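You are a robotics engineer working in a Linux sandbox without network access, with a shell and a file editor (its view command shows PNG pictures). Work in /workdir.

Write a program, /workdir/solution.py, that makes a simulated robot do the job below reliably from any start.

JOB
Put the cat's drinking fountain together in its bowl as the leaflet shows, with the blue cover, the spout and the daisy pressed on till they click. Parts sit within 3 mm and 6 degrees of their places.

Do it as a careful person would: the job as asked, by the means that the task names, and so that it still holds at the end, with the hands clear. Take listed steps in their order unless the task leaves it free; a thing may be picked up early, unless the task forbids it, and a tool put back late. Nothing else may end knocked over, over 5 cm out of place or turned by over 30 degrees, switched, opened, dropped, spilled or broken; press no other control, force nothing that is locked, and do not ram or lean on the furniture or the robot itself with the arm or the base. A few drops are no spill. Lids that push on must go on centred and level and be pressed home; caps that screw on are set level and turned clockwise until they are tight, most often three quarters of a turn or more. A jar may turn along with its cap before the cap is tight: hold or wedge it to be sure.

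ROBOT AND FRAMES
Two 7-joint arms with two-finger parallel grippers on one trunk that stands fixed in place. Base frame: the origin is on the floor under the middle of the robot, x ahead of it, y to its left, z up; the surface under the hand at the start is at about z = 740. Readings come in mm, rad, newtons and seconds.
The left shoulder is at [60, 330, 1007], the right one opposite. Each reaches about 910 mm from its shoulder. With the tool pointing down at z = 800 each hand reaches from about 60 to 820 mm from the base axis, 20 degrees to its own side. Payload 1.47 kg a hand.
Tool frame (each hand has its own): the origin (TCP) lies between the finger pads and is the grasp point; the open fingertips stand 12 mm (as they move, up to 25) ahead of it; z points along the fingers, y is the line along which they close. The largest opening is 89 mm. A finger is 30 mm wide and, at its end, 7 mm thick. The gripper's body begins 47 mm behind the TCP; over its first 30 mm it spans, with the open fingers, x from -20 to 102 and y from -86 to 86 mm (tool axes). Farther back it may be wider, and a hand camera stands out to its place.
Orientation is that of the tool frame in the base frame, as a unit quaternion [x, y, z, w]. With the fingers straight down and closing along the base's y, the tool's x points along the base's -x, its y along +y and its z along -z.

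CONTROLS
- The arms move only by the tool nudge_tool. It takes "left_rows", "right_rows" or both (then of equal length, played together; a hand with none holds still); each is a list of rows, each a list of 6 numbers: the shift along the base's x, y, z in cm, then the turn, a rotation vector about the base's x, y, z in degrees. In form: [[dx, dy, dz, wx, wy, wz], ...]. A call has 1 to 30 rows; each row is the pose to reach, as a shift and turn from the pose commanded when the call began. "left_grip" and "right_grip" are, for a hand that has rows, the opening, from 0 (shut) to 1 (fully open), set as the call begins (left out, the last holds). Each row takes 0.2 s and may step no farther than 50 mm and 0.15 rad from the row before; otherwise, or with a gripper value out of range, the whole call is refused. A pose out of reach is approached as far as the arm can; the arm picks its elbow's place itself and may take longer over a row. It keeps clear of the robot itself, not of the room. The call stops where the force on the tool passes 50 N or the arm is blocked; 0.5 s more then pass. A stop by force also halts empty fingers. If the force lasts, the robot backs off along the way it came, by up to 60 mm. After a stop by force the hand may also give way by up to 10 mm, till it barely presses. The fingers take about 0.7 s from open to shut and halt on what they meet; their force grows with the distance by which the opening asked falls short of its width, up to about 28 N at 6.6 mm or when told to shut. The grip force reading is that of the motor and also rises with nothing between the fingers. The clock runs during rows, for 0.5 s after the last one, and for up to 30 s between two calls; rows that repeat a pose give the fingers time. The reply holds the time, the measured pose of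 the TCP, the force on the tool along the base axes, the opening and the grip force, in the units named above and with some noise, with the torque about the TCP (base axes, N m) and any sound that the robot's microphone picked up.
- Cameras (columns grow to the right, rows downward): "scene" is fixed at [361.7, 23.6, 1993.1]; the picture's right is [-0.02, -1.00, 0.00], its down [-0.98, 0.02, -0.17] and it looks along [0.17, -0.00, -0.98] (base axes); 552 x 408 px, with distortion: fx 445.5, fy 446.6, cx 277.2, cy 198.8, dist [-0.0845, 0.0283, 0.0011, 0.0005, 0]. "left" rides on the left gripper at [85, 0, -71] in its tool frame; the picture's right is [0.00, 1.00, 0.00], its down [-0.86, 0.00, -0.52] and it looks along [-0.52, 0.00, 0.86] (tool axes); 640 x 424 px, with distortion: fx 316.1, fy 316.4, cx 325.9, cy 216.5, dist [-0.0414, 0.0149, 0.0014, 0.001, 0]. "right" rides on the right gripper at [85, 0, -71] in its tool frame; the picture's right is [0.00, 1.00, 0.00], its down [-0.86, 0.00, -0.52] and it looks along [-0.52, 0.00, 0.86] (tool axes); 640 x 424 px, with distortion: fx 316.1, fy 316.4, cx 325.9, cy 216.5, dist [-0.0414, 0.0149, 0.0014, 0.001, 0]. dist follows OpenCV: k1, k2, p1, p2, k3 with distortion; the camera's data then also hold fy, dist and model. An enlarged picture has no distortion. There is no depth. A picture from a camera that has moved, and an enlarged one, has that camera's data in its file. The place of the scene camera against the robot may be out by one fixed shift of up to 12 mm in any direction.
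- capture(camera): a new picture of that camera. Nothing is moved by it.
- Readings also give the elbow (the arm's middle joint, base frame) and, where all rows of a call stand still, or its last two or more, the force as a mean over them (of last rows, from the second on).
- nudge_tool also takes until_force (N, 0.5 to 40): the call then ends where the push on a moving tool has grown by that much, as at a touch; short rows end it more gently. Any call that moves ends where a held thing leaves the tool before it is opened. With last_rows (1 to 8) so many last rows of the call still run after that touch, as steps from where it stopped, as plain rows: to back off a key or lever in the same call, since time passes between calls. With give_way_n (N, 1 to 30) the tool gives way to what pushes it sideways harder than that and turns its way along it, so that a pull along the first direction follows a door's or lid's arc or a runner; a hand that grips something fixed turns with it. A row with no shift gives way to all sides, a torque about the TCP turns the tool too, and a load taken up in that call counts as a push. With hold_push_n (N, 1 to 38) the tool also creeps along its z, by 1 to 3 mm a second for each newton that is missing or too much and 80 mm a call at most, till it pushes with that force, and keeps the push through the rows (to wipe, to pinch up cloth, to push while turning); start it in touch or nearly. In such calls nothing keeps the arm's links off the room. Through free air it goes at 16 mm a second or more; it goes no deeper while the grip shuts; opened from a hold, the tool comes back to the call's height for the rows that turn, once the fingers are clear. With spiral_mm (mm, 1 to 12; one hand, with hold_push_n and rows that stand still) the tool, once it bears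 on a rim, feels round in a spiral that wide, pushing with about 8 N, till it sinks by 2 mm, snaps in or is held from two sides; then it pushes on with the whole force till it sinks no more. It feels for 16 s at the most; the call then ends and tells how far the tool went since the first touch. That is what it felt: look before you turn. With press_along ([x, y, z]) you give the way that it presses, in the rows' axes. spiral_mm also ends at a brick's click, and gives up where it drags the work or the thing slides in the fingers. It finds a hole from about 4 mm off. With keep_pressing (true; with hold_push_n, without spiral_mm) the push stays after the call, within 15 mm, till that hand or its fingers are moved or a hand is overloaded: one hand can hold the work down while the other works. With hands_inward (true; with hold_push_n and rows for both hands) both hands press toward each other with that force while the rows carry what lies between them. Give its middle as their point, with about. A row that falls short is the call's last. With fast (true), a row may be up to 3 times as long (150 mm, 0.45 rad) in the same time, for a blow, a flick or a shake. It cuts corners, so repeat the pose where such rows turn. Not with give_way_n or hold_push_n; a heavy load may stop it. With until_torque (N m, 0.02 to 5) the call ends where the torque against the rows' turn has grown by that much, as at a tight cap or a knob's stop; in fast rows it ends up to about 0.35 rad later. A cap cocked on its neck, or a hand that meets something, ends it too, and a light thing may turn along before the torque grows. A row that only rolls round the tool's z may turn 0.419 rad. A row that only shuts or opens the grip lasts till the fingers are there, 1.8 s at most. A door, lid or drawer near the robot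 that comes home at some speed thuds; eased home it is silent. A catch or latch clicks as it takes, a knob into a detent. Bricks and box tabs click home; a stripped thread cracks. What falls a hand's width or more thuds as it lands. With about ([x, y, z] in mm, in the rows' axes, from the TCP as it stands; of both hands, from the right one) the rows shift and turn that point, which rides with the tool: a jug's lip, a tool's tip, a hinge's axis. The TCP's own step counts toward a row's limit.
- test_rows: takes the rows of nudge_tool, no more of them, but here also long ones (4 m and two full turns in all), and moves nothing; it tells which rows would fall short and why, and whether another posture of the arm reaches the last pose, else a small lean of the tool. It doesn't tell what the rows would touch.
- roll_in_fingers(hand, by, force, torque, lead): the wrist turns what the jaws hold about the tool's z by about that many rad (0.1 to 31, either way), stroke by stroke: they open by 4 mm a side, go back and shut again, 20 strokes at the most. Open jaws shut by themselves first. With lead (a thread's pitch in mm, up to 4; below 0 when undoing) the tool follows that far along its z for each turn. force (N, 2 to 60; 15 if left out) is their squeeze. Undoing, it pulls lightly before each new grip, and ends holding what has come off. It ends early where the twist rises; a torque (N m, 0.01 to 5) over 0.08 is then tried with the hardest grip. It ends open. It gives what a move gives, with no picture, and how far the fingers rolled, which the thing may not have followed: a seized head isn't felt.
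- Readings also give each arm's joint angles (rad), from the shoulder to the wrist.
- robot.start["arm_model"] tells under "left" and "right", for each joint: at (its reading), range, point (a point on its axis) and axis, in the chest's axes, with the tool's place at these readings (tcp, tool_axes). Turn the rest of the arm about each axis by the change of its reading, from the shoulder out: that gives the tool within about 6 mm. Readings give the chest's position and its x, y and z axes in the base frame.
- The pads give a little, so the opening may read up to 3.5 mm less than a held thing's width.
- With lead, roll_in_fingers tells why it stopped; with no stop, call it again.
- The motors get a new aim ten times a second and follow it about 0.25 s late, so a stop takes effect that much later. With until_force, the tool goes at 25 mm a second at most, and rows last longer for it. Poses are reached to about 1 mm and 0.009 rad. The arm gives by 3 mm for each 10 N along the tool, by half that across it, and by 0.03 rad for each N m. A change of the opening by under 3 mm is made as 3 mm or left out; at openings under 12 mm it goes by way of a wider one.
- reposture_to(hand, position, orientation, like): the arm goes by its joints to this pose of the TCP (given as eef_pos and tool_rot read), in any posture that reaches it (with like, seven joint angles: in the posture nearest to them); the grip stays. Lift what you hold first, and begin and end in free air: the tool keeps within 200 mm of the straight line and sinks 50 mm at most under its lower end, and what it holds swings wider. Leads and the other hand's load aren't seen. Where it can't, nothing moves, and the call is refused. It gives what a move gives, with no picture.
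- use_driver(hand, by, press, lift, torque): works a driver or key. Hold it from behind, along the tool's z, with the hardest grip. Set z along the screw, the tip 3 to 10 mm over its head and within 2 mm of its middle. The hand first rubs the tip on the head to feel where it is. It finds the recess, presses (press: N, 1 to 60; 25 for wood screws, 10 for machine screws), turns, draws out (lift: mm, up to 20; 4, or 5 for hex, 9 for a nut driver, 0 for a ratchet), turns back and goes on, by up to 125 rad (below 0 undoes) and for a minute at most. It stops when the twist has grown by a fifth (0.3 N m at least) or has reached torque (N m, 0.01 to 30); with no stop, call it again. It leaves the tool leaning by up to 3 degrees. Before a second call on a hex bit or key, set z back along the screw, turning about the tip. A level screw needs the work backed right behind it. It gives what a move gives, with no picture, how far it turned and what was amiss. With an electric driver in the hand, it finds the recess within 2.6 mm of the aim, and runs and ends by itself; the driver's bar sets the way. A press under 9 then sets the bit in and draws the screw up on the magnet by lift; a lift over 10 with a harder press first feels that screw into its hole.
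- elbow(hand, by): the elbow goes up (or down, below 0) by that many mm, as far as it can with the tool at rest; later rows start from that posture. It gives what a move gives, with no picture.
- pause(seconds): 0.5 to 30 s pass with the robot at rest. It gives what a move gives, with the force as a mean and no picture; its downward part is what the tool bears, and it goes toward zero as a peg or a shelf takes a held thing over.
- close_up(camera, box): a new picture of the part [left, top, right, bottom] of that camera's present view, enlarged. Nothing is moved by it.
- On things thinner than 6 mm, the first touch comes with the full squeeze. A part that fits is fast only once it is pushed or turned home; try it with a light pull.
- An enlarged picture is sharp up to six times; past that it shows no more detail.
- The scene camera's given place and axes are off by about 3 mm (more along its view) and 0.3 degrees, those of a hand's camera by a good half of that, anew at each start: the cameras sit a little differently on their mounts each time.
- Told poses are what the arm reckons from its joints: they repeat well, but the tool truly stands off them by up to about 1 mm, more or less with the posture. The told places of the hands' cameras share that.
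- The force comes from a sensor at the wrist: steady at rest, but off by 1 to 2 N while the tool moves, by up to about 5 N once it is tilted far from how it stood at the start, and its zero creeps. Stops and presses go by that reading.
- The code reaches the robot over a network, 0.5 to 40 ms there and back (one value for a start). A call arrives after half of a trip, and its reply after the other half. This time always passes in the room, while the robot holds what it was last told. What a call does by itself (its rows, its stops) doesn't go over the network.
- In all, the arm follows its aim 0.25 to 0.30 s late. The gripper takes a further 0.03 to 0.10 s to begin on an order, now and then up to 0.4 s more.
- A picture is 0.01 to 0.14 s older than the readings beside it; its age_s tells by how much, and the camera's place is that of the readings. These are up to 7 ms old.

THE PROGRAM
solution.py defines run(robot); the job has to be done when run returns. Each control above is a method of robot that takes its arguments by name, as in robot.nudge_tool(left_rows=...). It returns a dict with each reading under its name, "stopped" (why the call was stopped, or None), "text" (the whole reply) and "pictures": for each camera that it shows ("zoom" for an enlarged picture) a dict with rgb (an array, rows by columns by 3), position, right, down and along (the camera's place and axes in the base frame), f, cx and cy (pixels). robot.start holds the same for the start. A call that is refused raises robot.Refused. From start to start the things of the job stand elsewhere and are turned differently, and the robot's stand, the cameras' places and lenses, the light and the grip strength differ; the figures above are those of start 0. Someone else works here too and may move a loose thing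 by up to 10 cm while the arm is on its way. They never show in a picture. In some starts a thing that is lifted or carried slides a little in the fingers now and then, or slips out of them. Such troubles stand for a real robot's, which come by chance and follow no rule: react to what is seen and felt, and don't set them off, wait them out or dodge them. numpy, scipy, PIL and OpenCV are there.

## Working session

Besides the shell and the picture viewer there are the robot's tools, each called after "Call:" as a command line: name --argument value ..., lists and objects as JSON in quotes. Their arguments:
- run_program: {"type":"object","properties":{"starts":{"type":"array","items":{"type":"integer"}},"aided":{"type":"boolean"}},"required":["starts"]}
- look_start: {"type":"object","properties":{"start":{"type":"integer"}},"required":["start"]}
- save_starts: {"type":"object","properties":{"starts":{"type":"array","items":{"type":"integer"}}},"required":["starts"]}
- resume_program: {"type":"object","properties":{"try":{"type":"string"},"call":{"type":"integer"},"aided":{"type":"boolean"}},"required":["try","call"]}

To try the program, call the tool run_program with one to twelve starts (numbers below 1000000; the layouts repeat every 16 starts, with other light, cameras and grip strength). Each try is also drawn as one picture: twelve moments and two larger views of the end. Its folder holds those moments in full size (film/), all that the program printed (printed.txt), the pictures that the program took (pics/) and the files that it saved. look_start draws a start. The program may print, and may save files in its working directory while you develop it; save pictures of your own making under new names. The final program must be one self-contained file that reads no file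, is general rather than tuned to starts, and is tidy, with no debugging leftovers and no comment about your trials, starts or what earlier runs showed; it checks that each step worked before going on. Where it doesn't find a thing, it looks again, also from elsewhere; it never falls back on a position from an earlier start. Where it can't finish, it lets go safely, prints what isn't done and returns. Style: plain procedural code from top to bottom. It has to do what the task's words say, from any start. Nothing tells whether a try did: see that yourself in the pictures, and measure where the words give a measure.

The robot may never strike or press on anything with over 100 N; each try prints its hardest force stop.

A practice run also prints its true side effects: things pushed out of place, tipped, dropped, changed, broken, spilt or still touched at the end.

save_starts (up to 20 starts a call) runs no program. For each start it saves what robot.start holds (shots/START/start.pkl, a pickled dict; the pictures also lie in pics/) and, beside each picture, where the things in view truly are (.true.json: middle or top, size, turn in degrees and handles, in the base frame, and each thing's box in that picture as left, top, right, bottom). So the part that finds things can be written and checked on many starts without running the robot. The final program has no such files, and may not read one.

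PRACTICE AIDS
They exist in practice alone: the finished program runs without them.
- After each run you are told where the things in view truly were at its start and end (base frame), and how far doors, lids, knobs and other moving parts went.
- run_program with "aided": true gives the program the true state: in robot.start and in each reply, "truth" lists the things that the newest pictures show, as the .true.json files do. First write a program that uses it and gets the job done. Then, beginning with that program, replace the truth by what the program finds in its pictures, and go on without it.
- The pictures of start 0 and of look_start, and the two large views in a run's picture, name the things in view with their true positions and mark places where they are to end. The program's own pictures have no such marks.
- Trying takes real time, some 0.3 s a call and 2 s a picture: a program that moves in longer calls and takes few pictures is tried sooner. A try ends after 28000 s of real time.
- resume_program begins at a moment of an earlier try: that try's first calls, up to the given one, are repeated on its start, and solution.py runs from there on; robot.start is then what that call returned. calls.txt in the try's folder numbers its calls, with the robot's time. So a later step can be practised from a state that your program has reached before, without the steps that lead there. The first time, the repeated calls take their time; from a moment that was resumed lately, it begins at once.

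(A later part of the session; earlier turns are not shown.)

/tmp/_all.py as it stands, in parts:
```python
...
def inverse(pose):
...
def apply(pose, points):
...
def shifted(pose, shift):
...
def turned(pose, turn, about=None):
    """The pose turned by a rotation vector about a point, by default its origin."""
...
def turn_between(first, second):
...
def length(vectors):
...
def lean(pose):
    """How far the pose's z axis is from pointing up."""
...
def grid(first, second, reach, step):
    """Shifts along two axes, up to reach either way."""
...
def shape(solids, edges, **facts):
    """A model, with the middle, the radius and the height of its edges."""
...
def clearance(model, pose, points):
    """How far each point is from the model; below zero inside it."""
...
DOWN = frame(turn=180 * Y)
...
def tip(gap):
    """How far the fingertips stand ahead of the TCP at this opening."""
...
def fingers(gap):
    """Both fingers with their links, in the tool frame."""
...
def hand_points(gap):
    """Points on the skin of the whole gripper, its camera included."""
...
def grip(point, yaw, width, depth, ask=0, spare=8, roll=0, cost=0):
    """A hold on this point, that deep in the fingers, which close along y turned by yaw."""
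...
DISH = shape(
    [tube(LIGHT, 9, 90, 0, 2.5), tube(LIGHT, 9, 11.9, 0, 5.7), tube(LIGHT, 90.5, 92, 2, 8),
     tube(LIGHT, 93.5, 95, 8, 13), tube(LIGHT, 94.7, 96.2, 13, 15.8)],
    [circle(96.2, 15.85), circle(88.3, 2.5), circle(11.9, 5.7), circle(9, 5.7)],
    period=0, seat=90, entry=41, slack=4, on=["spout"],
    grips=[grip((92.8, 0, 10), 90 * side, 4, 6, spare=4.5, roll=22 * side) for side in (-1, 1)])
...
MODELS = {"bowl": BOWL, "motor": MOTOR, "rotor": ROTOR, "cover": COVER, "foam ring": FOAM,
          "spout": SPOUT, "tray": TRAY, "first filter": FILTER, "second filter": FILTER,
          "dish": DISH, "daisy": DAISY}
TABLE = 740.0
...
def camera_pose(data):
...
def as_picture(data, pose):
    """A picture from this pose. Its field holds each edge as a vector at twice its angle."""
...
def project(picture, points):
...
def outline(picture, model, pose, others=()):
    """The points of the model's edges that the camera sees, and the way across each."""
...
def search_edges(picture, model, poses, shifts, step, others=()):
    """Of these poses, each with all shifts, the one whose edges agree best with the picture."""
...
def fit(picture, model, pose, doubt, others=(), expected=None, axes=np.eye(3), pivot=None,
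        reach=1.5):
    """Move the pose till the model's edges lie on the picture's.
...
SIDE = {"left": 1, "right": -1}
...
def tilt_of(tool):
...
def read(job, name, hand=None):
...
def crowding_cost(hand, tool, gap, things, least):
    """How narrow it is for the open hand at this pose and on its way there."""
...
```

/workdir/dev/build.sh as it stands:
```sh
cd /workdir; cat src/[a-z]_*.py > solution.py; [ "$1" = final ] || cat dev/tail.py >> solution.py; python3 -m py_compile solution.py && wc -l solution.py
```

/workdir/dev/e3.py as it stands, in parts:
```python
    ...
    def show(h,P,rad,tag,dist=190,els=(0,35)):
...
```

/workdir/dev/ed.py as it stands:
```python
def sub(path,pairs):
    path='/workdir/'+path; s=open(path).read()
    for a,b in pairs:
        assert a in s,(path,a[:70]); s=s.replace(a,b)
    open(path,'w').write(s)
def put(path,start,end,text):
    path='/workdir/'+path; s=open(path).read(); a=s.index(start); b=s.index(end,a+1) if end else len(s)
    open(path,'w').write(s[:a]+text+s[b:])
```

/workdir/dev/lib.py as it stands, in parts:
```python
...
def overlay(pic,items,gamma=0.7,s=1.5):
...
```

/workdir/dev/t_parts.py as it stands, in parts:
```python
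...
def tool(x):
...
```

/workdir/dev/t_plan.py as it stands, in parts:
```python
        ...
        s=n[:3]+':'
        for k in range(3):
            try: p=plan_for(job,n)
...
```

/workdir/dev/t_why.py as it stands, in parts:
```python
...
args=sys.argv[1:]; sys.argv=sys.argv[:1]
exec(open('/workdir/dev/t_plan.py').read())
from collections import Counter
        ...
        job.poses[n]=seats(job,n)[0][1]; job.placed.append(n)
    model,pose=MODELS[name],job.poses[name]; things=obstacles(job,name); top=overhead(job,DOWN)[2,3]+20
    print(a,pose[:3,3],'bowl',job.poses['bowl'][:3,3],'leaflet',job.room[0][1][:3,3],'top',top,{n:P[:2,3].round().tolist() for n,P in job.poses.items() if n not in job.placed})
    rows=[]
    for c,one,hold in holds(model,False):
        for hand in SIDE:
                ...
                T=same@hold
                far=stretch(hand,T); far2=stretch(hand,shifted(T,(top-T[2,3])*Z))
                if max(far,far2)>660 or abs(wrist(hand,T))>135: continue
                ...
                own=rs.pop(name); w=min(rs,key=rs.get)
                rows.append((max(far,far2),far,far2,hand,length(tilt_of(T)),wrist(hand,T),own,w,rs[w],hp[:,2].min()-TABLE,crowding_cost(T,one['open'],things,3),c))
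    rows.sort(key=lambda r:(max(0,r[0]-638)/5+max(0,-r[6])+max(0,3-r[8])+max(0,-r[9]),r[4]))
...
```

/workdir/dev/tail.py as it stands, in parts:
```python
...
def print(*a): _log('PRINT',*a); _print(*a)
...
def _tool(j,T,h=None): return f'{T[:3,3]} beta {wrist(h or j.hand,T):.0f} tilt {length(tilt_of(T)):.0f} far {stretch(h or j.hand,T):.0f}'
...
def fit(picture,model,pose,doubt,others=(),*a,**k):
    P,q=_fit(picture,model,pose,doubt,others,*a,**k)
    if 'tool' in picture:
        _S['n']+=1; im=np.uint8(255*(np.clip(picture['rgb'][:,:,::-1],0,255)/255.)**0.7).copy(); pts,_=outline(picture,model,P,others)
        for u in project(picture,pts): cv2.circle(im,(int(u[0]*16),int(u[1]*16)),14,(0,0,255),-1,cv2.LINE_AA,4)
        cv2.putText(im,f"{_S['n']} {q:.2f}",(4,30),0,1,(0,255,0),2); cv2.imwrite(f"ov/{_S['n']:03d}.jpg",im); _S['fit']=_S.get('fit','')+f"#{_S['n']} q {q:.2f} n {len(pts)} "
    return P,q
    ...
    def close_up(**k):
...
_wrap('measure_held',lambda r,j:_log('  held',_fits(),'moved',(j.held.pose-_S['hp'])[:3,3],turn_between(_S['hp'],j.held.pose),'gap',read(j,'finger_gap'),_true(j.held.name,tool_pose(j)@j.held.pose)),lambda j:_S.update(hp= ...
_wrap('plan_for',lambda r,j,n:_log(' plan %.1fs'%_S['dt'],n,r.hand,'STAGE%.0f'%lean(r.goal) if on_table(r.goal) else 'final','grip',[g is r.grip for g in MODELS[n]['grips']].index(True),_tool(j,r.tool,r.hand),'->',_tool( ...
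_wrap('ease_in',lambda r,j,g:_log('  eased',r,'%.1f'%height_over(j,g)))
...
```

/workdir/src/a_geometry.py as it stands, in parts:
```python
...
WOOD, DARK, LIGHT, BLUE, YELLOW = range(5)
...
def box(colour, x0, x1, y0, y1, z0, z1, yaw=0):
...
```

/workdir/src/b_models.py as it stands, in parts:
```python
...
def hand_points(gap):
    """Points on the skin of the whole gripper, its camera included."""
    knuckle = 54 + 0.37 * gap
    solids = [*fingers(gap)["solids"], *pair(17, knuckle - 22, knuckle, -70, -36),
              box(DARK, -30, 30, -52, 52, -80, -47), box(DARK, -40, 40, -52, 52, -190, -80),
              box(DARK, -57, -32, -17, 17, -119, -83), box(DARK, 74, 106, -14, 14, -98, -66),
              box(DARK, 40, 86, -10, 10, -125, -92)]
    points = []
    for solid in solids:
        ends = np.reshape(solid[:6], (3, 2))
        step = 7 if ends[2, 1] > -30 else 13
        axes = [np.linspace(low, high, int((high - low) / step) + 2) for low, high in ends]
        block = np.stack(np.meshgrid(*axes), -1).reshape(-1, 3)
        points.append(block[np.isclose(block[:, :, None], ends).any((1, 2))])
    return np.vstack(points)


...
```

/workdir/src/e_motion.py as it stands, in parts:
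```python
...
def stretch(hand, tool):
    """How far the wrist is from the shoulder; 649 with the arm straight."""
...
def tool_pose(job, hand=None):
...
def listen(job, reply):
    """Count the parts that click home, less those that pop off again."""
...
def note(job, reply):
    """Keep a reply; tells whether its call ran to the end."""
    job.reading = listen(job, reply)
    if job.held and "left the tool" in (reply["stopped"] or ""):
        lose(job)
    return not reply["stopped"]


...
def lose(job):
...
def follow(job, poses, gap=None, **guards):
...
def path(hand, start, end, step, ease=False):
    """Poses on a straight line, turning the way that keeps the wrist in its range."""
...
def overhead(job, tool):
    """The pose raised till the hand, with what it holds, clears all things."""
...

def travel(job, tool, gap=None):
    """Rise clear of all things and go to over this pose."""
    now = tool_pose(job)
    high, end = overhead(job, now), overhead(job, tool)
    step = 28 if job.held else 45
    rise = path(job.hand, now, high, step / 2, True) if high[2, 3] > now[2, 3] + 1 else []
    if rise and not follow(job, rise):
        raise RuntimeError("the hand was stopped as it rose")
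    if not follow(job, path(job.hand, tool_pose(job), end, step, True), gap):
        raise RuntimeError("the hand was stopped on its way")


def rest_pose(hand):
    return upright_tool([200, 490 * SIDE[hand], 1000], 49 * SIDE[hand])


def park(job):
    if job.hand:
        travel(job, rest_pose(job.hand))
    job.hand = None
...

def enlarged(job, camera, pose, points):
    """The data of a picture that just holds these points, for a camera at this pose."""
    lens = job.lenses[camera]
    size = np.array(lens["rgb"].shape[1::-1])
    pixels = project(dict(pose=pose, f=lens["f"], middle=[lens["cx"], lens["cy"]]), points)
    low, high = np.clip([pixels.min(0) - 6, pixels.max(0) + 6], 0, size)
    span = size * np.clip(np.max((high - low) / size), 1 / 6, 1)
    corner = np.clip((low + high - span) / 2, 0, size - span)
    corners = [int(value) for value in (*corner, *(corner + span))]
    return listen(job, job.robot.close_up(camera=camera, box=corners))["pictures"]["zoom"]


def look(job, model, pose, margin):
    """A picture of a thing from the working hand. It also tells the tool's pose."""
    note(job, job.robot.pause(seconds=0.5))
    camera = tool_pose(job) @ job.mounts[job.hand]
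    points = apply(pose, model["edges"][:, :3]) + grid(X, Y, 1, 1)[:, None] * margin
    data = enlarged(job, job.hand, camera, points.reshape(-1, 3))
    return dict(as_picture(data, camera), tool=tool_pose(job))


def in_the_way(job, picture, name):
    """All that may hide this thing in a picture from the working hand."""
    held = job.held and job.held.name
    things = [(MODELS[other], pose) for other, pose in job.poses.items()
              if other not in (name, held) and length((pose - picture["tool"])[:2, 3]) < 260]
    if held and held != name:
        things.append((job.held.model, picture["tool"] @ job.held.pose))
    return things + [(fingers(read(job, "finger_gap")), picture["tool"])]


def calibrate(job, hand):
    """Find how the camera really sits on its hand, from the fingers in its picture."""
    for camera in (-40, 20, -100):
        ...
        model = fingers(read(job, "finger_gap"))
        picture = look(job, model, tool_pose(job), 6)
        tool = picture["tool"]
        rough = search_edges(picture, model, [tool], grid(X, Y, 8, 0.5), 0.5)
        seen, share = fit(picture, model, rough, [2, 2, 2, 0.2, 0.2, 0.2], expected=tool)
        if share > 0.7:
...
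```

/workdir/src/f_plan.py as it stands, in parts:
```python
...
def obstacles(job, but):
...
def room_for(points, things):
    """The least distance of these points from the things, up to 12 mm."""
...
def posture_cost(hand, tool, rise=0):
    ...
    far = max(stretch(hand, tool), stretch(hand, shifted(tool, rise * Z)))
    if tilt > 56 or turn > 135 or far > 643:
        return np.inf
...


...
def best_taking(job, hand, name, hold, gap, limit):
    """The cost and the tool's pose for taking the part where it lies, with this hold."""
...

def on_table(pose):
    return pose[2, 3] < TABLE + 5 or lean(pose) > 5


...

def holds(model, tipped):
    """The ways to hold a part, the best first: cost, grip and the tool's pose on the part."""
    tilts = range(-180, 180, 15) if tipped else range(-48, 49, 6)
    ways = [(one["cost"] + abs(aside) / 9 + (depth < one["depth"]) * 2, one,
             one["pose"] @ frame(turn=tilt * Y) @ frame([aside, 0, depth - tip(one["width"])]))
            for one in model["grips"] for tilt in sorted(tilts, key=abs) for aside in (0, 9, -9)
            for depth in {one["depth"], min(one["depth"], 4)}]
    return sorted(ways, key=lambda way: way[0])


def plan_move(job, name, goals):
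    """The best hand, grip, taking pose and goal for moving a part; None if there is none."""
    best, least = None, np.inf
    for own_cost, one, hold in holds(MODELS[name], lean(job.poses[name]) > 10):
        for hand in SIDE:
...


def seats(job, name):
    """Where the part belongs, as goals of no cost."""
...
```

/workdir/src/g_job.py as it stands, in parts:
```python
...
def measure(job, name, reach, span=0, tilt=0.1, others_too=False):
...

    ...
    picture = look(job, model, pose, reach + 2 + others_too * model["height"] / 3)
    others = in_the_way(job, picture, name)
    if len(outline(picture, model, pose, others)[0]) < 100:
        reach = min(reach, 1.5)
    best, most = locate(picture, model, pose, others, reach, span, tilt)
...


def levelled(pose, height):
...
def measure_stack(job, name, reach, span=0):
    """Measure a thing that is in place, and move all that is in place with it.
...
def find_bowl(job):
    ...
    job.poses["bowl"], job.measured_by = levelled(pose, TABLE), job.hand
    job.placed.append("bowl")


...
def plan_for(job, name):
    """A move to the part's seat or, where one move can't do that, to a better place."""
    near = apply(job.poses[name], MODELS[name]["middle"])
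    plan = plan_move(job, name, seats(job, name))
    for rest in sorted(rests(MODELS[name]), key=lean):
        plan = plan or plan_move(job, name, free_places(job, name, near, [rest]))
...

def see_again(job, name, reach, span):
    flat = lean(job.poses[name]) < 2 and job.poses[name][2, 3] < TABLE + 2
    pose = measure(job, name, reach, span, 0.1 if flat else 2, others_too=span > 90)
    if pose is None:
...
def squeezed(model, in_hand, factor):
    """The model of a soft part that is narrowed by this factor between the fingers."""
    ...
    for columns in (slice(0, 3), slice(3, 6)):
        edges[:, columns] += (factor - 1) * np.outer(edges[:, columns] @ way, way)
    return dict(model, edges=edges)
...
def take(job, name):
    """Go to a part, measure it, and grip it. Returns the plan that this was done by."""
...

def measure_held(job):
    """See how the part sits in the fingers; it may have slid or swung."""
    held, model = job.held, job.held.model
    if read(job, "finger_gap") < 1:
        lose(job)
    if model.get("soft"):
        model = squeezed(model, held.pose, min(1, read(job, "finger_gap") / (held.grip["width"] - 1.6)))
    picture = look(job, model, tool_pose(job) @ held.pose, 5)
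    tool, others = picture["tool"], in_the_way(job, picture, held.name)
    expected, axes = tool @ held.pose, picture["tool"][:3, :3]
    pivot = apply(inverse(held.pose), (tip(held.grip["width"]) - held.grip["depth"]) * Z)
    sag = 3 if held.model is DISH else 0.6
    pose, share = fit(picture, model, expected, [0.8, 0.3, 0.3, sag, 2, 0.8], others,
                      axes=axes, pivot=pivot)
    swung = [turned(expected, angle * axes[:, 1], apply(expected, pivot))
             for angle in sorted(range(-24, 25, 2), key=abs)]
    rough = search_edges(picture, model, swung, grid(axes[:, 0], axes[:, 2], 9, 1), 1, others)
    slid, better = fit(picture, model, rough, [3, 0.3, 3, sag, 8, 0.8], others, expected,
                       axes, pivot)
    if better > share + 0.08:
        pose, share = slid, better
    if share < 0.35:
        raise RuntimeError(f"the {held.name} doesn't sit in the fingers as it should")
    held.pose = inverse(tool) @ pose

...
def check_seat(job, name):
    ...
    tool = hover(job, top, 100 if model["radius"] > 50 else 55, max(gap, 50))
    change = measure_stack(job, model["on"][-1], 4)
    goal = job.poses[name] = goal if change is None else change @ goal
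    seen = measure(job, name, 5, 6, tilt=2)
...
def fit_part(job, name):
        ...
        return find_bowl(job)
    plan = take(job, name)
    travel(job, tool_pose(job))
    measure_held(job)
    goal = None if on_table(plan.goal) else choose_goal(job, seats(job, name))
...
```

```bash
cd /workdir; ls runs/022_start0/pics | grep -E "^4[23]" ; cat > /tmp/a.py <<'E'
exec(open('/workdir/dev/lib.py').read())
from PIL import Image
def load(run,n):
    d=json.load(open(f'/workdir/runs/{run}/pics/{n}_zoom.json')); d['rgb']=np.array(Image.open(f'/workdir/runs/{run}/pics/{n}_zoom.png').convert('RGB')); return d
print(json.load(open('/workdir/runs/022_start0/pics/433_zoom.json')))
st=pickle.load(open('/workdir/runs/022_start0/state433.pkl','rb'))
d=load('022_start0',433); pic=as_picture(d,camera_pose(d)); tool=camera_pose(d)@inverse(st['mounts']['right'])
held=st['held']; exp=tool@held.pose; axes=tool[:3,:3]; pivot=apply(inverse(held.pose),(tip(4)-6)*Z)
others=[(fingers(4.3),tool)]
import time; t=time.time()
sw=[turned(turned(exp,a*axes[:,1],apply(exp,pivot)),b*axes[:,0],apply(exp,pivot)) for a in range(-24,25,3) for b in range(-24,25,3)]
rough=search_edges(pic,DISH,sw,grid(axes[:,0],axes[:,2],9,2),2,others)
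P,q=fit(pic,DISH,rough,[3,0.3,3,8,8,3],others,exp,axes,pivot,reach=3); print(time.time()-t)
P,q=fit(pic,DISH,P,[3,0.3,3,8,8,3],others,exp,axes,pivot)
print(q,(apply(P,pivot)-apply(exp,pivot))@axes,turn_between(exp,P)@axes,lean(P))
cv2.imwrite('/tmp/m.png',overlay(pic,[(DISH,P,others)]))
E
python3 /tmp/a.py
```

```text
420_zoom.json
420_zoom.png
423_zoom.json
423_zoom.png
427_zoom.json
427_zoom.png
434_zoom.json
434_zoom.png
438_zoom.json
438_zoom.pngTraceback (most recent call last):
  File "/tmp/a.py", line 5, in <module>
    print(json.load(open('/workdir/runs/022_start0/pics/433_zoom.json')))
                    ~~~~^^^^^^^^^^^^^^^^^^^^^^^^^^^^^^^^^^^^^^^^^^^^^^^
FileNotFoundError: [Errno 2] No such file or directory: '/workdir/runs/022_start0/pics/433_zoom.json'
```

```bash
cd /workdir; sed -i 's/433_zoom/434_zoom/; s/,433); pic/,434); pic/' /tmp/a.py; python3 /tmp/a.py
```

```text
{'position': [533.6, -285.0, 996.2], 'right': [0.8318, -0.555, 0.0012], 'down': [-0.4749, -0.7105, 0.5192], 'along': [-0.2874, -0.4325, -0.8546], 'f': 388.2, 'cx': 318.8, 'cy': 170.0, 'age_s': 0.019}
0.5377418994903564
0.26548672566371684 [ 0.84 -0.03 -0.25] [2.94 4.11 1.1 ] 19.65926244419506
```

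View /tmp/m.png

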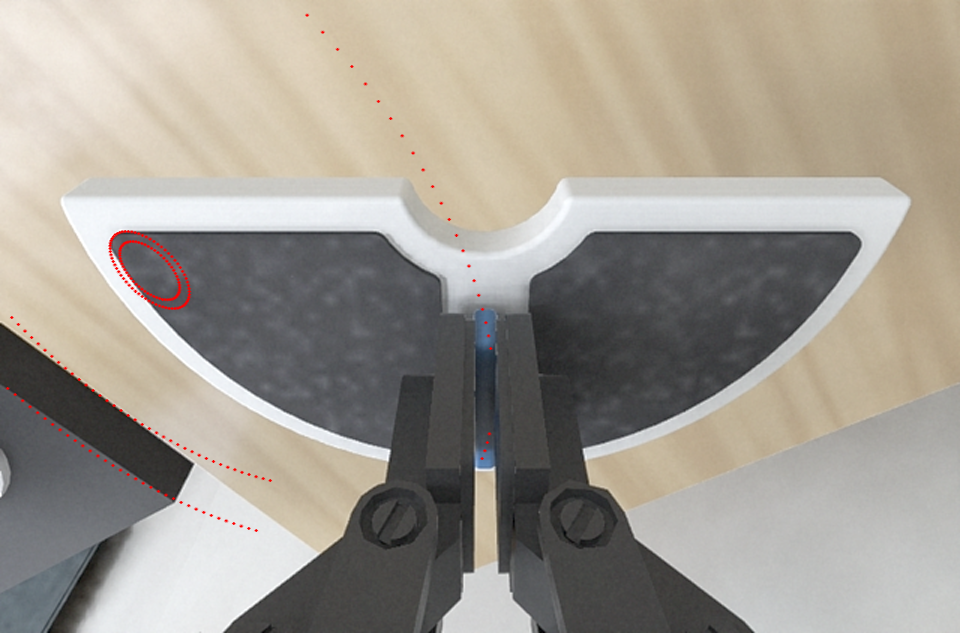

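```bash
cd /workdir; for f in runs/022_start0/pics/4[5-9]*_zoom.json runs/022_start0/pics/5[0-3]*_zoom.json; do echo $f $(python3 -c "import json;d=json.load(open('$f'));print(d['position'],d['f'])"); done | tail -22
```

```text
runs/022_start0/pics/458_zoom.json [657.5, 40.3, 1014.5] 519.1
runs/022_start0/pics/460_zoom.json [657.5, 40.3, 1014.5] 708.6
runs/022_start0/pics/464_zoom.json [802.4, -538.4, 986.3] 485.8
runs/022_start0/pics/468_zoom.json [801.7, -537.0, 863.5] 372.0
runs/022_start0/pics/477_zoom.json [810.0, -529.7, 986.1] 327.9
runs/022_start0/pics/481_zoom.json [747.2, -98.0, 1010.3] 327.1
runs/022_start0/pics/492_zoom.json [507.4, -260.4, 986.1] 487.8
runs/022_start0/pics/496_zoom.json [351.4, 9.0, 862.9] 371.6
runs/022_start0/pics/504_zoom.json [359.8, -0.6, 986.8] 328.8
runs/022_start0/pics/507_zoom.json [600.8, 151.2, 1009.2] 330.5
runs/022_start0/pics/509_zoom.json [600.8, 151.2, 1009.1] 1434.0
runs/022_start0/pics/515_zoom.json [599.8, 151.1, 971.7] 330.5
runs/022_start0/pics/517_zoom.json [599.8, 151.1, 971.7] 1344.9
runs/022_start0/pics/520_zoom.json [599.2, 151.4, 957.8] 331.4
runs/022_start0/pics/522_zoom.json [599.2, 151.4, 957.8] 1248.2
runs/022_start0/pics/531_zoom.json [705.9, 41.4, 1034.7] 1339.8
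runs/022_start0/pics/533_zoom.json [705.9, 41.4, 1034.7] 430.1
runs/022_start0/pics/537_zoom.json [850.1, -21.1, 1019.6] 823.0
```

```bash
cd /workdir; sed -i 's/434_zoom/481_zoom/; s/,434); pic/,481); pic/' /tmp/a.py; python3 /tmp/a.py
```

```text
{'position': [747.2, -98.0, 1010.3], 'right': [0.2486, -0.8941, -0.3727], 'down': [-0.7743, -0.4146, 0.4781], 'along': [-0.582, 0.1697, -0.7953], 'f': 327.1, 'cx': 350.1, 'cy': 231.9, 'age_s': 0.034}
0.6154510974884033
0.7105263157894737 [-0.18  0.26  3.69] [-8.19 -0.65  0.18] 8.512890407005703
```

View /tmp/m.png

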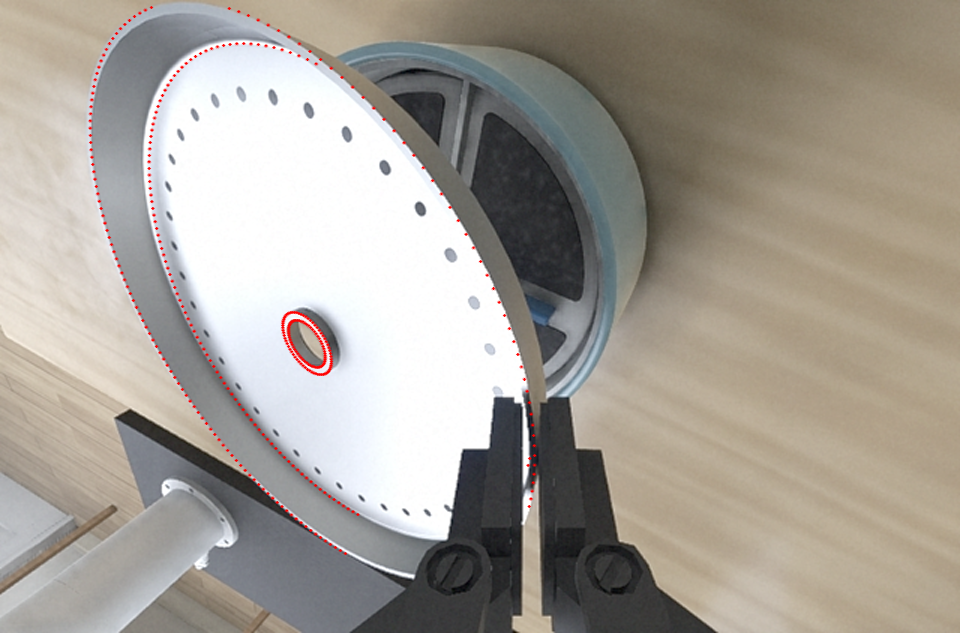

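```bash
cd /workdir; cat > /tmp/e.py <<'E'
exec(open('/workdir/dev/ed.py').read())
sub('src/e_motion.py',[
('''    if job.held and "left the tool" in (reply["stopped"] or ""):
        lose(job)
''','''    if job.held and read(job, "finger_gap") < 1:
        lose(job)
'''),
])
put('src/e_motion.py','def travel(','def rest_pose','''def travel(job, tool, gap=None):
    """Rise clear of all things and go to over this pose.

    A soft part that gives in the grip can stop the arm as a lost one does, so look at it.
    """
    step = 28 if job.held else 45
    for _ in range(3):
        now = tool_pose(job)
        high, end = overhead(job, now), overhead(job, tool)
        risen = high[2, 3] < now[2, 3] + 1 or follow(job, path(job.hand, now, high, step / 2, True))
        if risen and follow(job, path(job.hand, tool_pose(job), end, step, True), gap):
            return
        if not job.held or "left the tool" not in job.reading["stopped"]:
            break
        measure_held(job)
    raise RuntimeError("the hand was stopped on its way")


''')
put('src/e_motion.py','def enlarged(','def look(','''def whole_view(job, camera, pose):
    """The camera's whole field of view from this pose, to work out what it would show."""
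    lens = job.lenses[camera]
    return dict(rgb=lens["rgb"], pose=pose, f=lens["f"], middle=[lens["cx"], lens["cy"]])


def enlarged(job, camera, pose, points):
    """The data of a picture that just holds these points, for a camera at this pose."""
    view = whole_view(job, camera, pose)
    size, pixels = np.array(view["rgb"].shape[1::-1]), project(view, points)
    low, high = np.clip([pixels.min(0) - 6, pixels.max(0) + 6], 0, size)
    span = size * np.clip(np.max((high - low) / size), 1 / 6, 1)
    corner = np.clip((low + high - span) / 2, 0, size - span)
    corners = [int(value) for value in (*corner, *(corner + span))]
    return listen(job, job.robot.close_up(camera=camera, box=corners))["pictures"]["zoom"]


''')
put('src/e_motion.py','def in_the_way(','def calibrate(','''def in_the_way(job, name):
    """All that may hide this thing from the working hand's camera."""
    held, tool = job.held and job.held.name, tool_pose(job)
    things = [(MODELS[other], pose) for other, pose in job.poses.items()
              if other not in (name, held) and length((pose - tool)[:2, 3]) < 260]
    if held and held != name:
        things.append((job.held.model, tool @ job.held.pose))
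    return things + [(fingers(read(job, "finger_gap")), tool)]


def in_sight(job, name):
    """How many points of a thing's edges the working hand's camera has in sight."""
    view = whole_view(job, job.hand, tool_pose(job) @ job.mounts[job.hand])
    return len(outline(view, MODELS[name], job.poses[name], in_the_way(job, name))[0])


''')
sub('src/e_motion.py',[
('''    """A picture of a thing from the working hand. It also tells the tool's pose."""''','''    """A picture of a thing from the working hand, once that has come to rest."""'''),
('''    data = enlarged(job, job.hand, camera, points.reshape(-1, 3))
    return dict(as_picture(data, camera), tool=tool_pose(job))''','''    return as_picture(enlarged(job, job.hand, camera, points.reshape(-1, 3)), camera)'''),
('''        tool = picture["tool"]
''','''        tool = tool_pose(job)
'''),
])
sub('src/g_job.py',[
('''    others = in_the_way(job, picture, name)
    if len(outline(picture, model, pose, others)[0]) < 100:
''','''    others = in_the_way(job, name)
    if in_sight(job, name) < 100:
'''),
('''    flat = lean(job.poses[name]) < 2 and job.poses[name][2, 3] < TABLE + 2
''','''    flat = lean(job.poses[name]) < 2 and job.poses[name][2, 3] < TABLE + 3
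    if flat:
        job.poses[name] = levelled(job.poses[name], TABLE)
'''),
('''    measure_held(job)
    change = measure_stack(job, job.held.model["on"][0], reach)
    if change is None and reach > 2 and job.held.model["radius"] < 50:
''','''    measure_held(job)
    base = job.held.model["on"][0]
    change = measure_stack(job, base, reach) if in_sight(job, base) >= 15 else None
    if change is None and reach > 2 and in_sight(job, base) >= 100:
'''),
('''    change = measure_stack(job, model["on"][-1], 4)
''','''    base = model["on"][-1]
    change = measure_stack(job, base, 4) if in_sight(job, base) >= 15 else None
'''),
])
put('src/g_job.py','def measure_held(','\n\n# ----','''def measure_held(job):
    """See how the part sits in the fingers; it may have slid, swung or drooped."""
    held, model = job.held, job.held.model
    picture = look(job, model, tool_pose(job) @ held.pose, 8)
    if model.get("soft"):
        model = squeezed(model, held.pose, read(job, "finger_gap") / (held.grip["width"] - 1.6))
    tool, others = tool_pose(job), in_the_way(job, held.name)
    expected, axes = tool @ held.pose, tool[:3, :3]
    pivot = apply(inverse(held.pose), (tip(held.grip["width"]) - held.grip["depth"]) * Z)
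    droop = 5 if abs(apply(held.pose, model["middle"])[1]) > 50 else 1
    pose, share = fit(picture, model, expected, [0.8, 0.3, 0.3, 0.6 * droop, 2, 0.8], others,
                      axes=axes, pivot=pivot)
    swung = [turned(expected, axes @ [3 * sag, swing, 0], apply(expected, pivot))
             for sag in range(1 - droop, droop) for swing in sorted(range(-24, 25, 2), key=abs)]
    slid = search_edges(picture, model, swung, grid(axes[:, 0], axes[:, 2], 9, 1), 1, others)
    for reach in (2.5, 1.5):
        slid, better = fit(picture, model, slid, [3, 0.3, 3, droop, 8, 0.8], others, expected,
                           axes, pivot, reach)
    if better > share + 0.08:
        pose, share = slid, better
    if share < 0.35:
        raise RuntimeError(f"the {held.name} doesn't sit in the fingers as it should")
    held.pose = inverse(tool) @ pose
''')
sub('src/g_job.py',[("edges[:, columns] += (factor - 1) *","edges[:, columns] += min(0, factor - 1) *")])
sub('dev/tail.py',[("if 'tool' in picture:","if 'seen' not in picture:"),
("'->',_tool(j,r.goal@inverse(j.poses[n])@r.tool,r.hand)","'->',r.goal[:3,3]")])
sub('dev/t_why.py',[("top=overhead(job,DOWN)[2,3]+20","job.hand='left'; top=870"),("far2=stretch(hand,shifted(T,(top-T[2,3])*Z))","far2=far"),("crowding_cost(T,","crowding_cost(hand,T,")])
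E
python3 /tmp/e.py; sh dev/build.sh; python3 dev/t_why.py 15:foam 8:daisy; ls runs/01[34]*/data.pkl
```

```text
1549 solution.py
15:foam [781. -38. 740.] bowl [630.   0. 740.] leaflet [867.   41.5 740. ] top 870 {'foam ring': [781.0, -38.0], 'spout': [656.0, -188.0], 'tray': [731.0, 337.0], 'first filter': [418.0, 283.0], 'second filter': [479.0, 9.0], 'dish': [696.0, -445.0], 'daisy': [542.0, -232.0]}
   far 639/639 right tilt 18 beta -24 own 8.4 bowl 2.8 low 9.6 crowd inf c 3.0
   far 631/631 right tilt 18 beta -24 own 8.4 bowl 2.5 low 6.8 crowd inf c 2.0
   far 634/634 right tilt 18 beta -9 own 8.4 bowl 2.0 low 9.6 crowd inf c 3.0
   far 643/643 right tilt 18 beta -39 own 8.4 bowl 2.5 low 6.8 crowd inf c 2.0
   far 646/646 right tilt 12 beta -24 own 8.4 bowl 4.4 low 6.3 crowd 1.4 c 3.0
   far 646/646 right tilt 12 beta -24 own 8.4 bowl 4.7 low 4.3 crowd 1.3 c 1.0
8:daisy [824. -59. 740.] bowl [680. -50. 740.] leaflet [935.  10. 740.] top 870 {'daisy': [824.0, -59.0]}
   far 630/630 right tilt 24 beta -13 own 8.4 bowl -1.6 low 10.2 crowd inf c 1.5
   far 629/629 right tilt 24 beta -13 own 8.4 bowl -2.0 low 11.2 crowd inf c 3.5
   far 625/625 right tilt 30 beta -13 own 8.4 bowl -2.0 low 17.3 crowd inf c 1.5
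   far 645/645 right tilt 24 beta -13 own 8.4 dish -0.7 low 17.6 crowd inf c 1.5
   far 608/608 right tilt 36 beta -13 own 8.4 bowl -2.1 low 17.7 crowd inf c 3.5
   far 618/618 right tilt 30 beta -13 own 8.4 bowl -2.1 low 13.6 crowd inf c 2.5
runs/013_start0/data.pkl
runs/013_start1/data.pkl
runs/013_start2/data.pkl
runs/013_start3/data.pkl
runs/013_start4/data.pkl
runs/013_start5/data.pkl
runs/013_start6/data.pkl
runs/013_start7/data.pkl
runs/014_start10/data.pkl
runs/014_start11/data.pkl
runs/014_start12/data.pkl
runs/014_start13/data.pkl
runs/014_start14/data.pkl
runs/014_start15/data.pkl
runs/014_start8/data.pkl
runs/014_start9/data.pkl
```

```bash
cd /workdir; cat >> dev/t_why.py <<'E'
    for r in rows[:4]:
        T,one=r[-1]; L=hand_points(one['open']); hp=apply(T,L)
        c=np.min([clearance(m,P,hp) for m,P in things],0); k=np.argsort(c)[:5]
        print('   ',T[:3,3],one['open'],[(L[i].round().tolist(),round(c[i],1)) for i in k])
E
sed -i 's/crowding_cost(hand,T,one\[.open.\],things,3),c))/crowding_cost(hand,T,one["open"],things,3),c,(T,one)))/; s/%r\[1:\])/%r[1:-1])/' dev/t_why.py; python3 dev/t_why.py 15:foam 8:daisy | cut -c1-260; grep -n "57" dev/*.py | head
```

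```text
15:foam [781. -38. 740.] bowl [630.   0. 740.] leaflet [867.   41.5 740. ] top 870 {'foam ring': [781.0, -38.0], 'spout': [656.0, -188.0], 'tray': [731.0, 337.0], 'first filter': [418.0, 283.0], 'second filter': [479.0, 9.0], 'dish': [696.0, -445.0], 'daisy': 
   far 639/639 right tilt 18 beta -24 own 8.4 bowl 2.8 low 9.6 crowd inf c 3.0
   far 631/631 right tilt 18 beta -24 own 8.4 bowl 2.5 low 6.8 crowd inf c 2.0
   far 634/634 right tilt 18 beta -9 own 8.4 bowl 2.0 low 9.6 crowd inf c 3.0
   far 643/643 right tilt 18 beta -39 own 8.4 bowl 2.5 low 6.8 crowd inf c 2.0
   far 646/646 right tilt 12 beta -24 own 8.4 bowl 4.4 low 6.3 crowd 1.4 c 3.0
   far 646/646 right tilt 12 beta -24 own 8.4 bowl 4.7 low 4.3 crowd 1.3 c 1.0
    [784.12 -38.11 770.51] 74 [([-57.0, 6.0, -83.0], np.float64(2.8)), ([-57.0, 17.0, -83.0], np.float64(2.8)), ([-40.0, -6.0, -80.0], np.float64(5.2)), ([-40.0, -40.0, -80.0], np.float64(5.2)), ([-40.0, -17.0, -80.0], np.float64(5.2))]
    [775.57 -37.81 767.73] 74 [([-40.0, -6.0, -80.0], np.float64(2.5)), ([-40.0, 6.0, -80.0], np.float64(2.5)), ([-40.0, -52.0, -80.0], np.float64(2.5)), ([-40.0, -17.0, -80.0], np.float64(2.5)), ([-40.0, -40.0, -80.0], np.float64(2.8))]
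    [784.04 -37.3  770.51] 74 [([-30.0, -52.0, -69.0], np.float64(2.0)), ([-57.0, -6.0, -83.0], np.float64(2.8)), ([-30.0, -40.0, -69.0], np.float64(5.0)), ([-57.0, -17.0, -83.0], np.float64(5.1)), ([-40.0, -17.0, -80.0], np.float64(5.2))]
    [775.8  -36.41 767.73] 74 [([-40.0, 40.0, -80.0], np.float64(2.5)), ([-40.0, -17.0, -80.0], np.float64(2.5)), ([-40.0, -6.0, -80.0], np.float64(2.5)), ([-40.0, 29.0, -80.0], np.float64(2.5)), ([-40.0, 17.0, -80.0], np.float64(2.5))]
8:daisy [824. -59. 740.] bowl [680. -50. 740.] leaflet [935.  10. 740.] top 870 {'daisy': [824.0, -59.0]}
   far 630/630 right tilt 24 beta -13 own 8.4 bowl -1.6 low 10.2 crowd inf c 1.5
   far 629/629 right tilt 24 beta -13 own 8.4 bowl -2.0 low 11.2 crowd inf c 3.5
   far 625/625 right tilt 30 beta -13 own 8.4 bowl -2.0 low 17.3 crowd inf c 1.5
   far 645/645 right tilt 24 beta -13 own 8.4 dish -0.7 low 17.6 crowd inf c 1.5
   far 608/608 right tilt 36 beta -13 own 8.4 bowl -2.1 low 17.7 crowd inf c 3.5
   far 618/618 right tilt 30 beta -13 own 8.4 bowl -2.1 low 13.6 crowd inf c 2.5
    [808.92 -60.85 772.5 ] 71 [([-30.0, 29.0, -69.0], np.float64(-1.6)), ([-18.0, -52.0, -58.0], np.float64(-1.5)), ([-30.0, -17.0, -58.0], np.float64(-1.4)), ([-30.0, -52.0, -47.0], np.float64(-1.1)), ([-30.0, -17.0, -47.0], np.float64(-0.8))]
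    [808.51 -60.9  773.41] 71 [([-30.0, 29.0, -69.0], np.float64(-2.0)), ([-18.0, -52.0, -58.0], np.float64(-1.9)), ([-30.0, -17.0, -58.0], np.float64(-1.4)), ([-30.0, -29.0, -47.0], np.float64(-1.1)), ([-44.0, -6.0, -83.0], np.float64(-1.1))]
    [823.23 -59.09 779.85] 71 [([-30.0, -52.0, -58.0], np.float64(-2.0)), ([-30.0, -6.0, -58.0], np.float64(-1.3)), ([-30.0, -52.0, -69.0], np.float64(-1.1)), ([-30.0, -29.0, -47.0], np.float64(-0.2)), ([-30.0, -6.0, -69.0], np.float64(-0.2))]
    [825.24 -58.85 779.82] 71 [([-30.0, -40.0, -69.0], np.float64(-0.7)), ([-30.0, -29.0, -69.0], np.float64(-0.7)), ([-30.0, -17.0, -69.0], np.float64(-0.7)), ([-30.0, 17.0, -80.0], np.float64(-0.5)), ([-18.0, -40.0, -80.0], np.float64(-0.2))]
dev/e3.py:16:    for h,n,w,tip,yaw,rad,hh in [('right','riser spout',16,803,-90,50,39),('left','rotor cover',30,749,90,22,12),('right','plastic daisy',54,755,-57-90+60,30,12),('left','pump rotor',18,758,-124+180+60,22,12)]:
dev/parts.py:62:P_spout=dict(rf=9.57,z0=0.05,R=8.05,h=67.78,rp=6.03,rt=5.05,H=77.83,rb=3.90) # 0.88
```

```bash
cd /workdir; cat > /tmp/e.py <<'E'
exec(open('/workdir/dev/ed.py').read())
sub('src/a_geometry.py',[("box(DARK, -30, 30, -52, 52, -80, -47), box(DARK, -40, 40, -52, 52, -190, -80),","box(DARK, -21, 30, -52, 52, -79, -47), box(DARK, -40, 40, -52, 52, -190, -79),")])
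sub('src/f_plan.py',[("far > 643","far > 645"),
("for one in model[\"grips\"] for tilt in sorted(tilts, key=abs) for aside in (0, 9, -9)\n            for depth in","for one in model[\"grips\"] for tilt in sorted(tilts, key=abs)\n            for aside in (0, 5, -5, 9, -9) for depth in"),
("def on_table(pose):",'''def can_take(job, name):
    return any(best_taking(job, hand, name, hold, one["open"], np.inf)[1] is not None
               for _, one, hold in holds(job, name) for hand in SIDE)


def on_table(pose):'''),
('''def holds(model, tipped):
    """The ways to hold a part, the best first: cost, grip and the tool's pose on the part."""
    tilts = range(-180, 180, 15) if tipped else range(-48, 49, 6)
''','''def holds(job, name):
    """The ways to hold a part, the best first: cost, grip and the tool's pose on the part."""
    model = MODELS[name]
    tilts = range(-180, 180, 15) if lean(job.poses[name]) > 10 else range(-48, 49, 6)
'''),
("holds(MODELS[name], lean(job.poses[name]) > 10):","holds(job, name):"),
])
sub('src/g_job.py',[
('''    """A move to the part's seat or, where one move can't do that, to a better place."""
    near = apply(job.poses[name], MODELS[name]["middle"])
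    plan = plan_move(job, name, seats(job, name))
''','''    """A move to the part's seat if that is due and one move does it, else to a better place."""
    near = apply(job.poses[name], MODELS[name]["middle"])
    due = name == list(MODELS)[len(job.placed)]
    plan = due and plan_move(job, name, seats(job, name))
'''),
('''def see_again(''','''def shut_in_by(job, name):
    """A later part that can be taken now, but no more once this one is in place."""
    after = SimpleNamespace(**vars(job))
    after.poses = job.poses | {name: seats(job, name)[0][1]}
    for other in job.poses:
        if other not in job.placed + [name] and not can_take(after, other) and can_take(job, other):
            return other


def see_again('''),
('''    plan = take(job, name)
    travel(job, tool_pose(job))
''','''    name = shut_in_by(job, name) or name
    plan = take(job, name)
    travel(job, tool_pose(job))
'''),
])
put('dev/t_plan.py',"        for k in range(3):","        job.placed.append","""        for k in range(4):
            m=shut_in_by(job,n) or n
            try: p=plan_for(job,m)
            except RuntimeError as e: s+='FAIL'; job.poses[n]=seats(job,n)[0][1]; break
            g=[g is p.grip for g in MODELS[m]['grips']].index(True)
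            if m!=n: s+='('+m+')'
            far=stretch(p.hand,p.tool); room=room_for(apply(p.tool,hand_points(p.grip['open'])),obstacles(job,m))
            s+=f"{p.hand[0]}{length(tilt_of(p.tool)):.0f}"+(f'g{g}' if g else '')+(f'[far{far:.0f}]' if far>636 else '')+(f'[room{room:.0f}]' if room<7 else '')+('' if (not on_table(p.goal)) else '>'); job.poses[m]=p.goal; job.hand=p.hand
            if (not on_table(p.goal)): break
""")
sub('dev/t_why.py',[("holds(model,False)","holds(job,name)")])
E
python3 /tmp/e.py; sh dev/build.sh; (OMP_NUM_THREADS=1 python3 dev/t_plan.py 0 2 > /tmp/p0.txt 2>&1 &  OMP_NUM_THREADS=1 python3 dev/t_plan.py 1 2 > /tmp/p1.txt 2>&1; wait); cat /tmp/p0.txt /tmp/p1.txt
```

```text
1549 solution.py
t0 12s [912.   10.5] mot:l0 rot:l0 cov:r0 foa:r0 spo:r0 tra:l6 fir:l0 sec:r0 dis:r22 dai:r30g1
t2 25s [ 860. -171.] mot:r0 rot:l24 cov:r18 foa:l0 spo:r0 tra:l0g4>l0 fir:l0g1 sec:r0 dis:r22 dai:r0g1
t4 12s [901. 153.] mot:l0 rot:l0 cov:l0 foa:l0 spo:l0 tra:l0 fir:l0 sec:r0 dis:r22g1 dai:l0g1
t6 15s [894. -86.] mot:l0 rot:r0 cov:l0 foa:r24 spo:r0 tra:l0 fir:l0 sec:r0g1 dis:r22 dai:r0g1
t10 17s [899. 139.] mot:l0 rot:l0 cov:l30 foa:l0 spo:l24 tra:l0 fir:l0g1 sec:l6 dis:r22g1 dai:l0g1
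t12 13s [881.   89.5] mot:l18 rot:l0 cov:l12 foa:l0 spo:l6 tra:l0 fir:l0 sec:l0 dis:r22 dai:l0g1
t14 14s [879.   78.5] mot:l0 rot:l0 cov:l6 foa:l0 spo:r6 tra:l6 fir:l0 sec:r0 dis:r22 dai:l24g1
t8 22s [935.  10.] mot:l12 rot:r0 cov:l12 foa:r0 spo:r0 tra:l6 fir:r0 sec:r6 dis:r22 dai:FAIL
t1 15s [865. -83.] mot:l0 rot:l0 cov:r24 foa:l0 spo:r12 tra:l0 fir:r0 sec:r0 dis:r22 dai:l0g1
t3 16s [867. -72.] mot:l6 rot:r0 cov:r0 foa:r0 spo:r0 tra:l18 fir:l0 sec:r0 dis:r22 dai:r12g1
t5 13s [895.  132.5] mot:l0g1 rot:l6 cov:l0 foa:l0 spo:l0 tra:l0 fir:r0 sec:r18g1 dis:r22g1 dai:l0g1
t7 13s [884.   65.5] mot:l0 rot:l0 cov:l0 foa:r0 spo:r12 tra:l0 fir:l0 sec:r0 dis:r22 dai:r24g1
t11 13s [908.   -6.5] mot:l0 rot:l0 cov:r0 foa:l0 spo:r0 tra:l0 fir:l0 sec:r0 dis:r22 dai:l12
t13 16s [854.  -97.5] mot:r0 rot:r30 cov:r0 foa:r12 spo:r0 tra:l6 fir:r0 sec:r0g1 dis:r22 dai:r0
t15 30s [867.   41.5] mot:l0 rot:r6 cov:l12 foa:FAIL spo:r0 tra:l0 fir:l0g1 sec:l0 dis:r22g1 dai:r0g1
t9 15s [891.  -37.5] mot:l0 rot:l0 cov:l0 foa:r24 spo:r6 tra:l6 fir:l0 sec:r0 dis:r22 dai:l0g1Traceback (most recent call last):
  File "/tmp/e.py", line 2, in <module>
    sub('src/a_geometry.py',[("box(DARK, -30, 30, -52, 52, -80, -47), box(DARK, -40, 40, -52, 52, -190, -80),","box(DARK, -21, 30, -52, 52, -79, -47), box(DARK, -40, 40, -52, 52, -190, -79),")])
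    ~~~^^^^^^^^^^^^^^^^^^^^^^^^^^^^^^^^^^^^^^^^^^^^^^^^^^^^^^^^^^^^^^^^^^^^^^^^^^^^^^^^^^^^^^^^^^^^^^^^^^^^^^^^^^^^^^^^^^^^^^^^^^^^^^^^^^^^^^^^^^^^^^^^^^^^^^^^^^^^^^^^^^^^^^^^^^^^^^^^^^^^^^^^^^^
  File "<string>", line 4, in sub
AssertionError: ('/workdir/src/a_geometry.py', 'box(DARK, -30, 30, -52, 52, -80, -47), box(DARK, -40, 40, -52, 52, -19')
```

```bash
cd /workdir; f=$(grep -l "def hand_points" src/*.py); echo $f; sed -i "s#sub('src/a_geometry.py'#sub('$f'#" /tmp/e.py; python3 /tmp/e.py && sh dev/build.sh && (OMP_NUM_THREADS=1 python3 dev/t_plan.py 0 2 > /tmp/p0.txt 2>&1 &  OMP_NUM_THREADS=1 python3 dev/t_plan.py 1 2 > /tmp/p1.txt 2>&1; wait); cat /tmp/p0.txt /tmp/p1.txt
```

```text
src/b_models.py
1566 solution.py
t0 22s [912.   10.5] mot:l0 rot:l0 cov:r0 foa:r0 spo:r0 tra:l6 fir:l0 sec:r0 dis:r22 dai:r30g1[far639]
t2 41s [ 860. -171.] mot:r0 rot:l24 cov:r18[room4] foa:l0 spo:r0 tra:l0g4>l0 fir:l0g1 sec:r0 dis:r22 dai:r0g1
t4 22s [901. 153.] mot:l0 rot:l0 cov:l0 foa:l0 spo:l0 tra:l0 fir:l0 sec:r0 dis:r22g1 dai:l0g1
t6 30s [894. -86.] mot:l0 rot:r0 cov:l0 foa:r24[far639][room6] spo:r0 tra:l0 fir:l0 sec:r0g1 dis:r22 dai:r0g1
t10 29s [899. 139.] mot:l0 rot:l0 cov:l30 foa:l0 spo:l24 tra:l0 fir:l0g1 sec:l6 dis:r22g1 dai:l0g1
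t12 21s [881.   89.5] mot:l18 rot:l0 cov:l12 foa:l0 spo:l6 tra:l0 fir:l0 sec:l0 dis:r22 dai:l0g1
t14 23s [879.   78.5] mot:l0 rot:l0 cov:l6 foa:l0 spo:r6 tra:l6 fir:l0 sec:r0 dis:r22 dai:l24g1
t8 35s [935.  10.] mot:l12 rot:r0 cov:l12 foa:r0 spo:r0 tra:l6 fir:r0 sec:r6 dis:(daisy)r24[far642][room3]>r22 dai:l12
t1 27s [865. -83.] mot:l0 rot:l0 cov:r24[room5] foa:l0 spo:r12 tra:l0 fir:r0 sec:r0 dis:r22 dai:l0g1
t3 32s [867. -72.] mot:l6 rot:r0 cov:r0 foa:r0 spo:r0 tra:l18 fir:l0 sec:r0 dis:r22 dai:r12g1[far641][room3]
t5 22s [895.  132.5] mot:l0g1 rot:l12 cov:l0 foa:l0 spo:l0 tra:l0 fir:r0 sec:r18g1 dis:r22g1 dai:l0g1
t7 23s [884.   65.5] mot:l0 rot:l0 cov:l0 foa:r0 spo:r12 tra:l0 fir:l0 sec:r0 dis:r22 dai:r24g1
t11 22s [908.   -6.5] mot:l0 rot:l0 cov:r0 foa:l0 spo:r0 tra:l0 fir:l0 sec:r0 dis:r22 dai:l30
t13 27s [854.  -97.5] mot:r0 rot:r30 cov:r0 foa:r12[room6] spo:r0 tra:l6 fir:r0 sec:r0g1 dis:r22 dai:r0g1
t15 46s [867.   41.5] mot:l0 rot:r6 cov:l12 foa:r12[far645][room5] spo:r0 tra:l0 fir:l0g1 sec:l0 dis:r22g1 dai:r0g1
t9 25s [891.  -37.5] mot:l0 rot:l0 cov:l0 foa:r24 spo:r6 tra:l6 fir:l0 sec:r0 dis:r22 dai:l0g1
```

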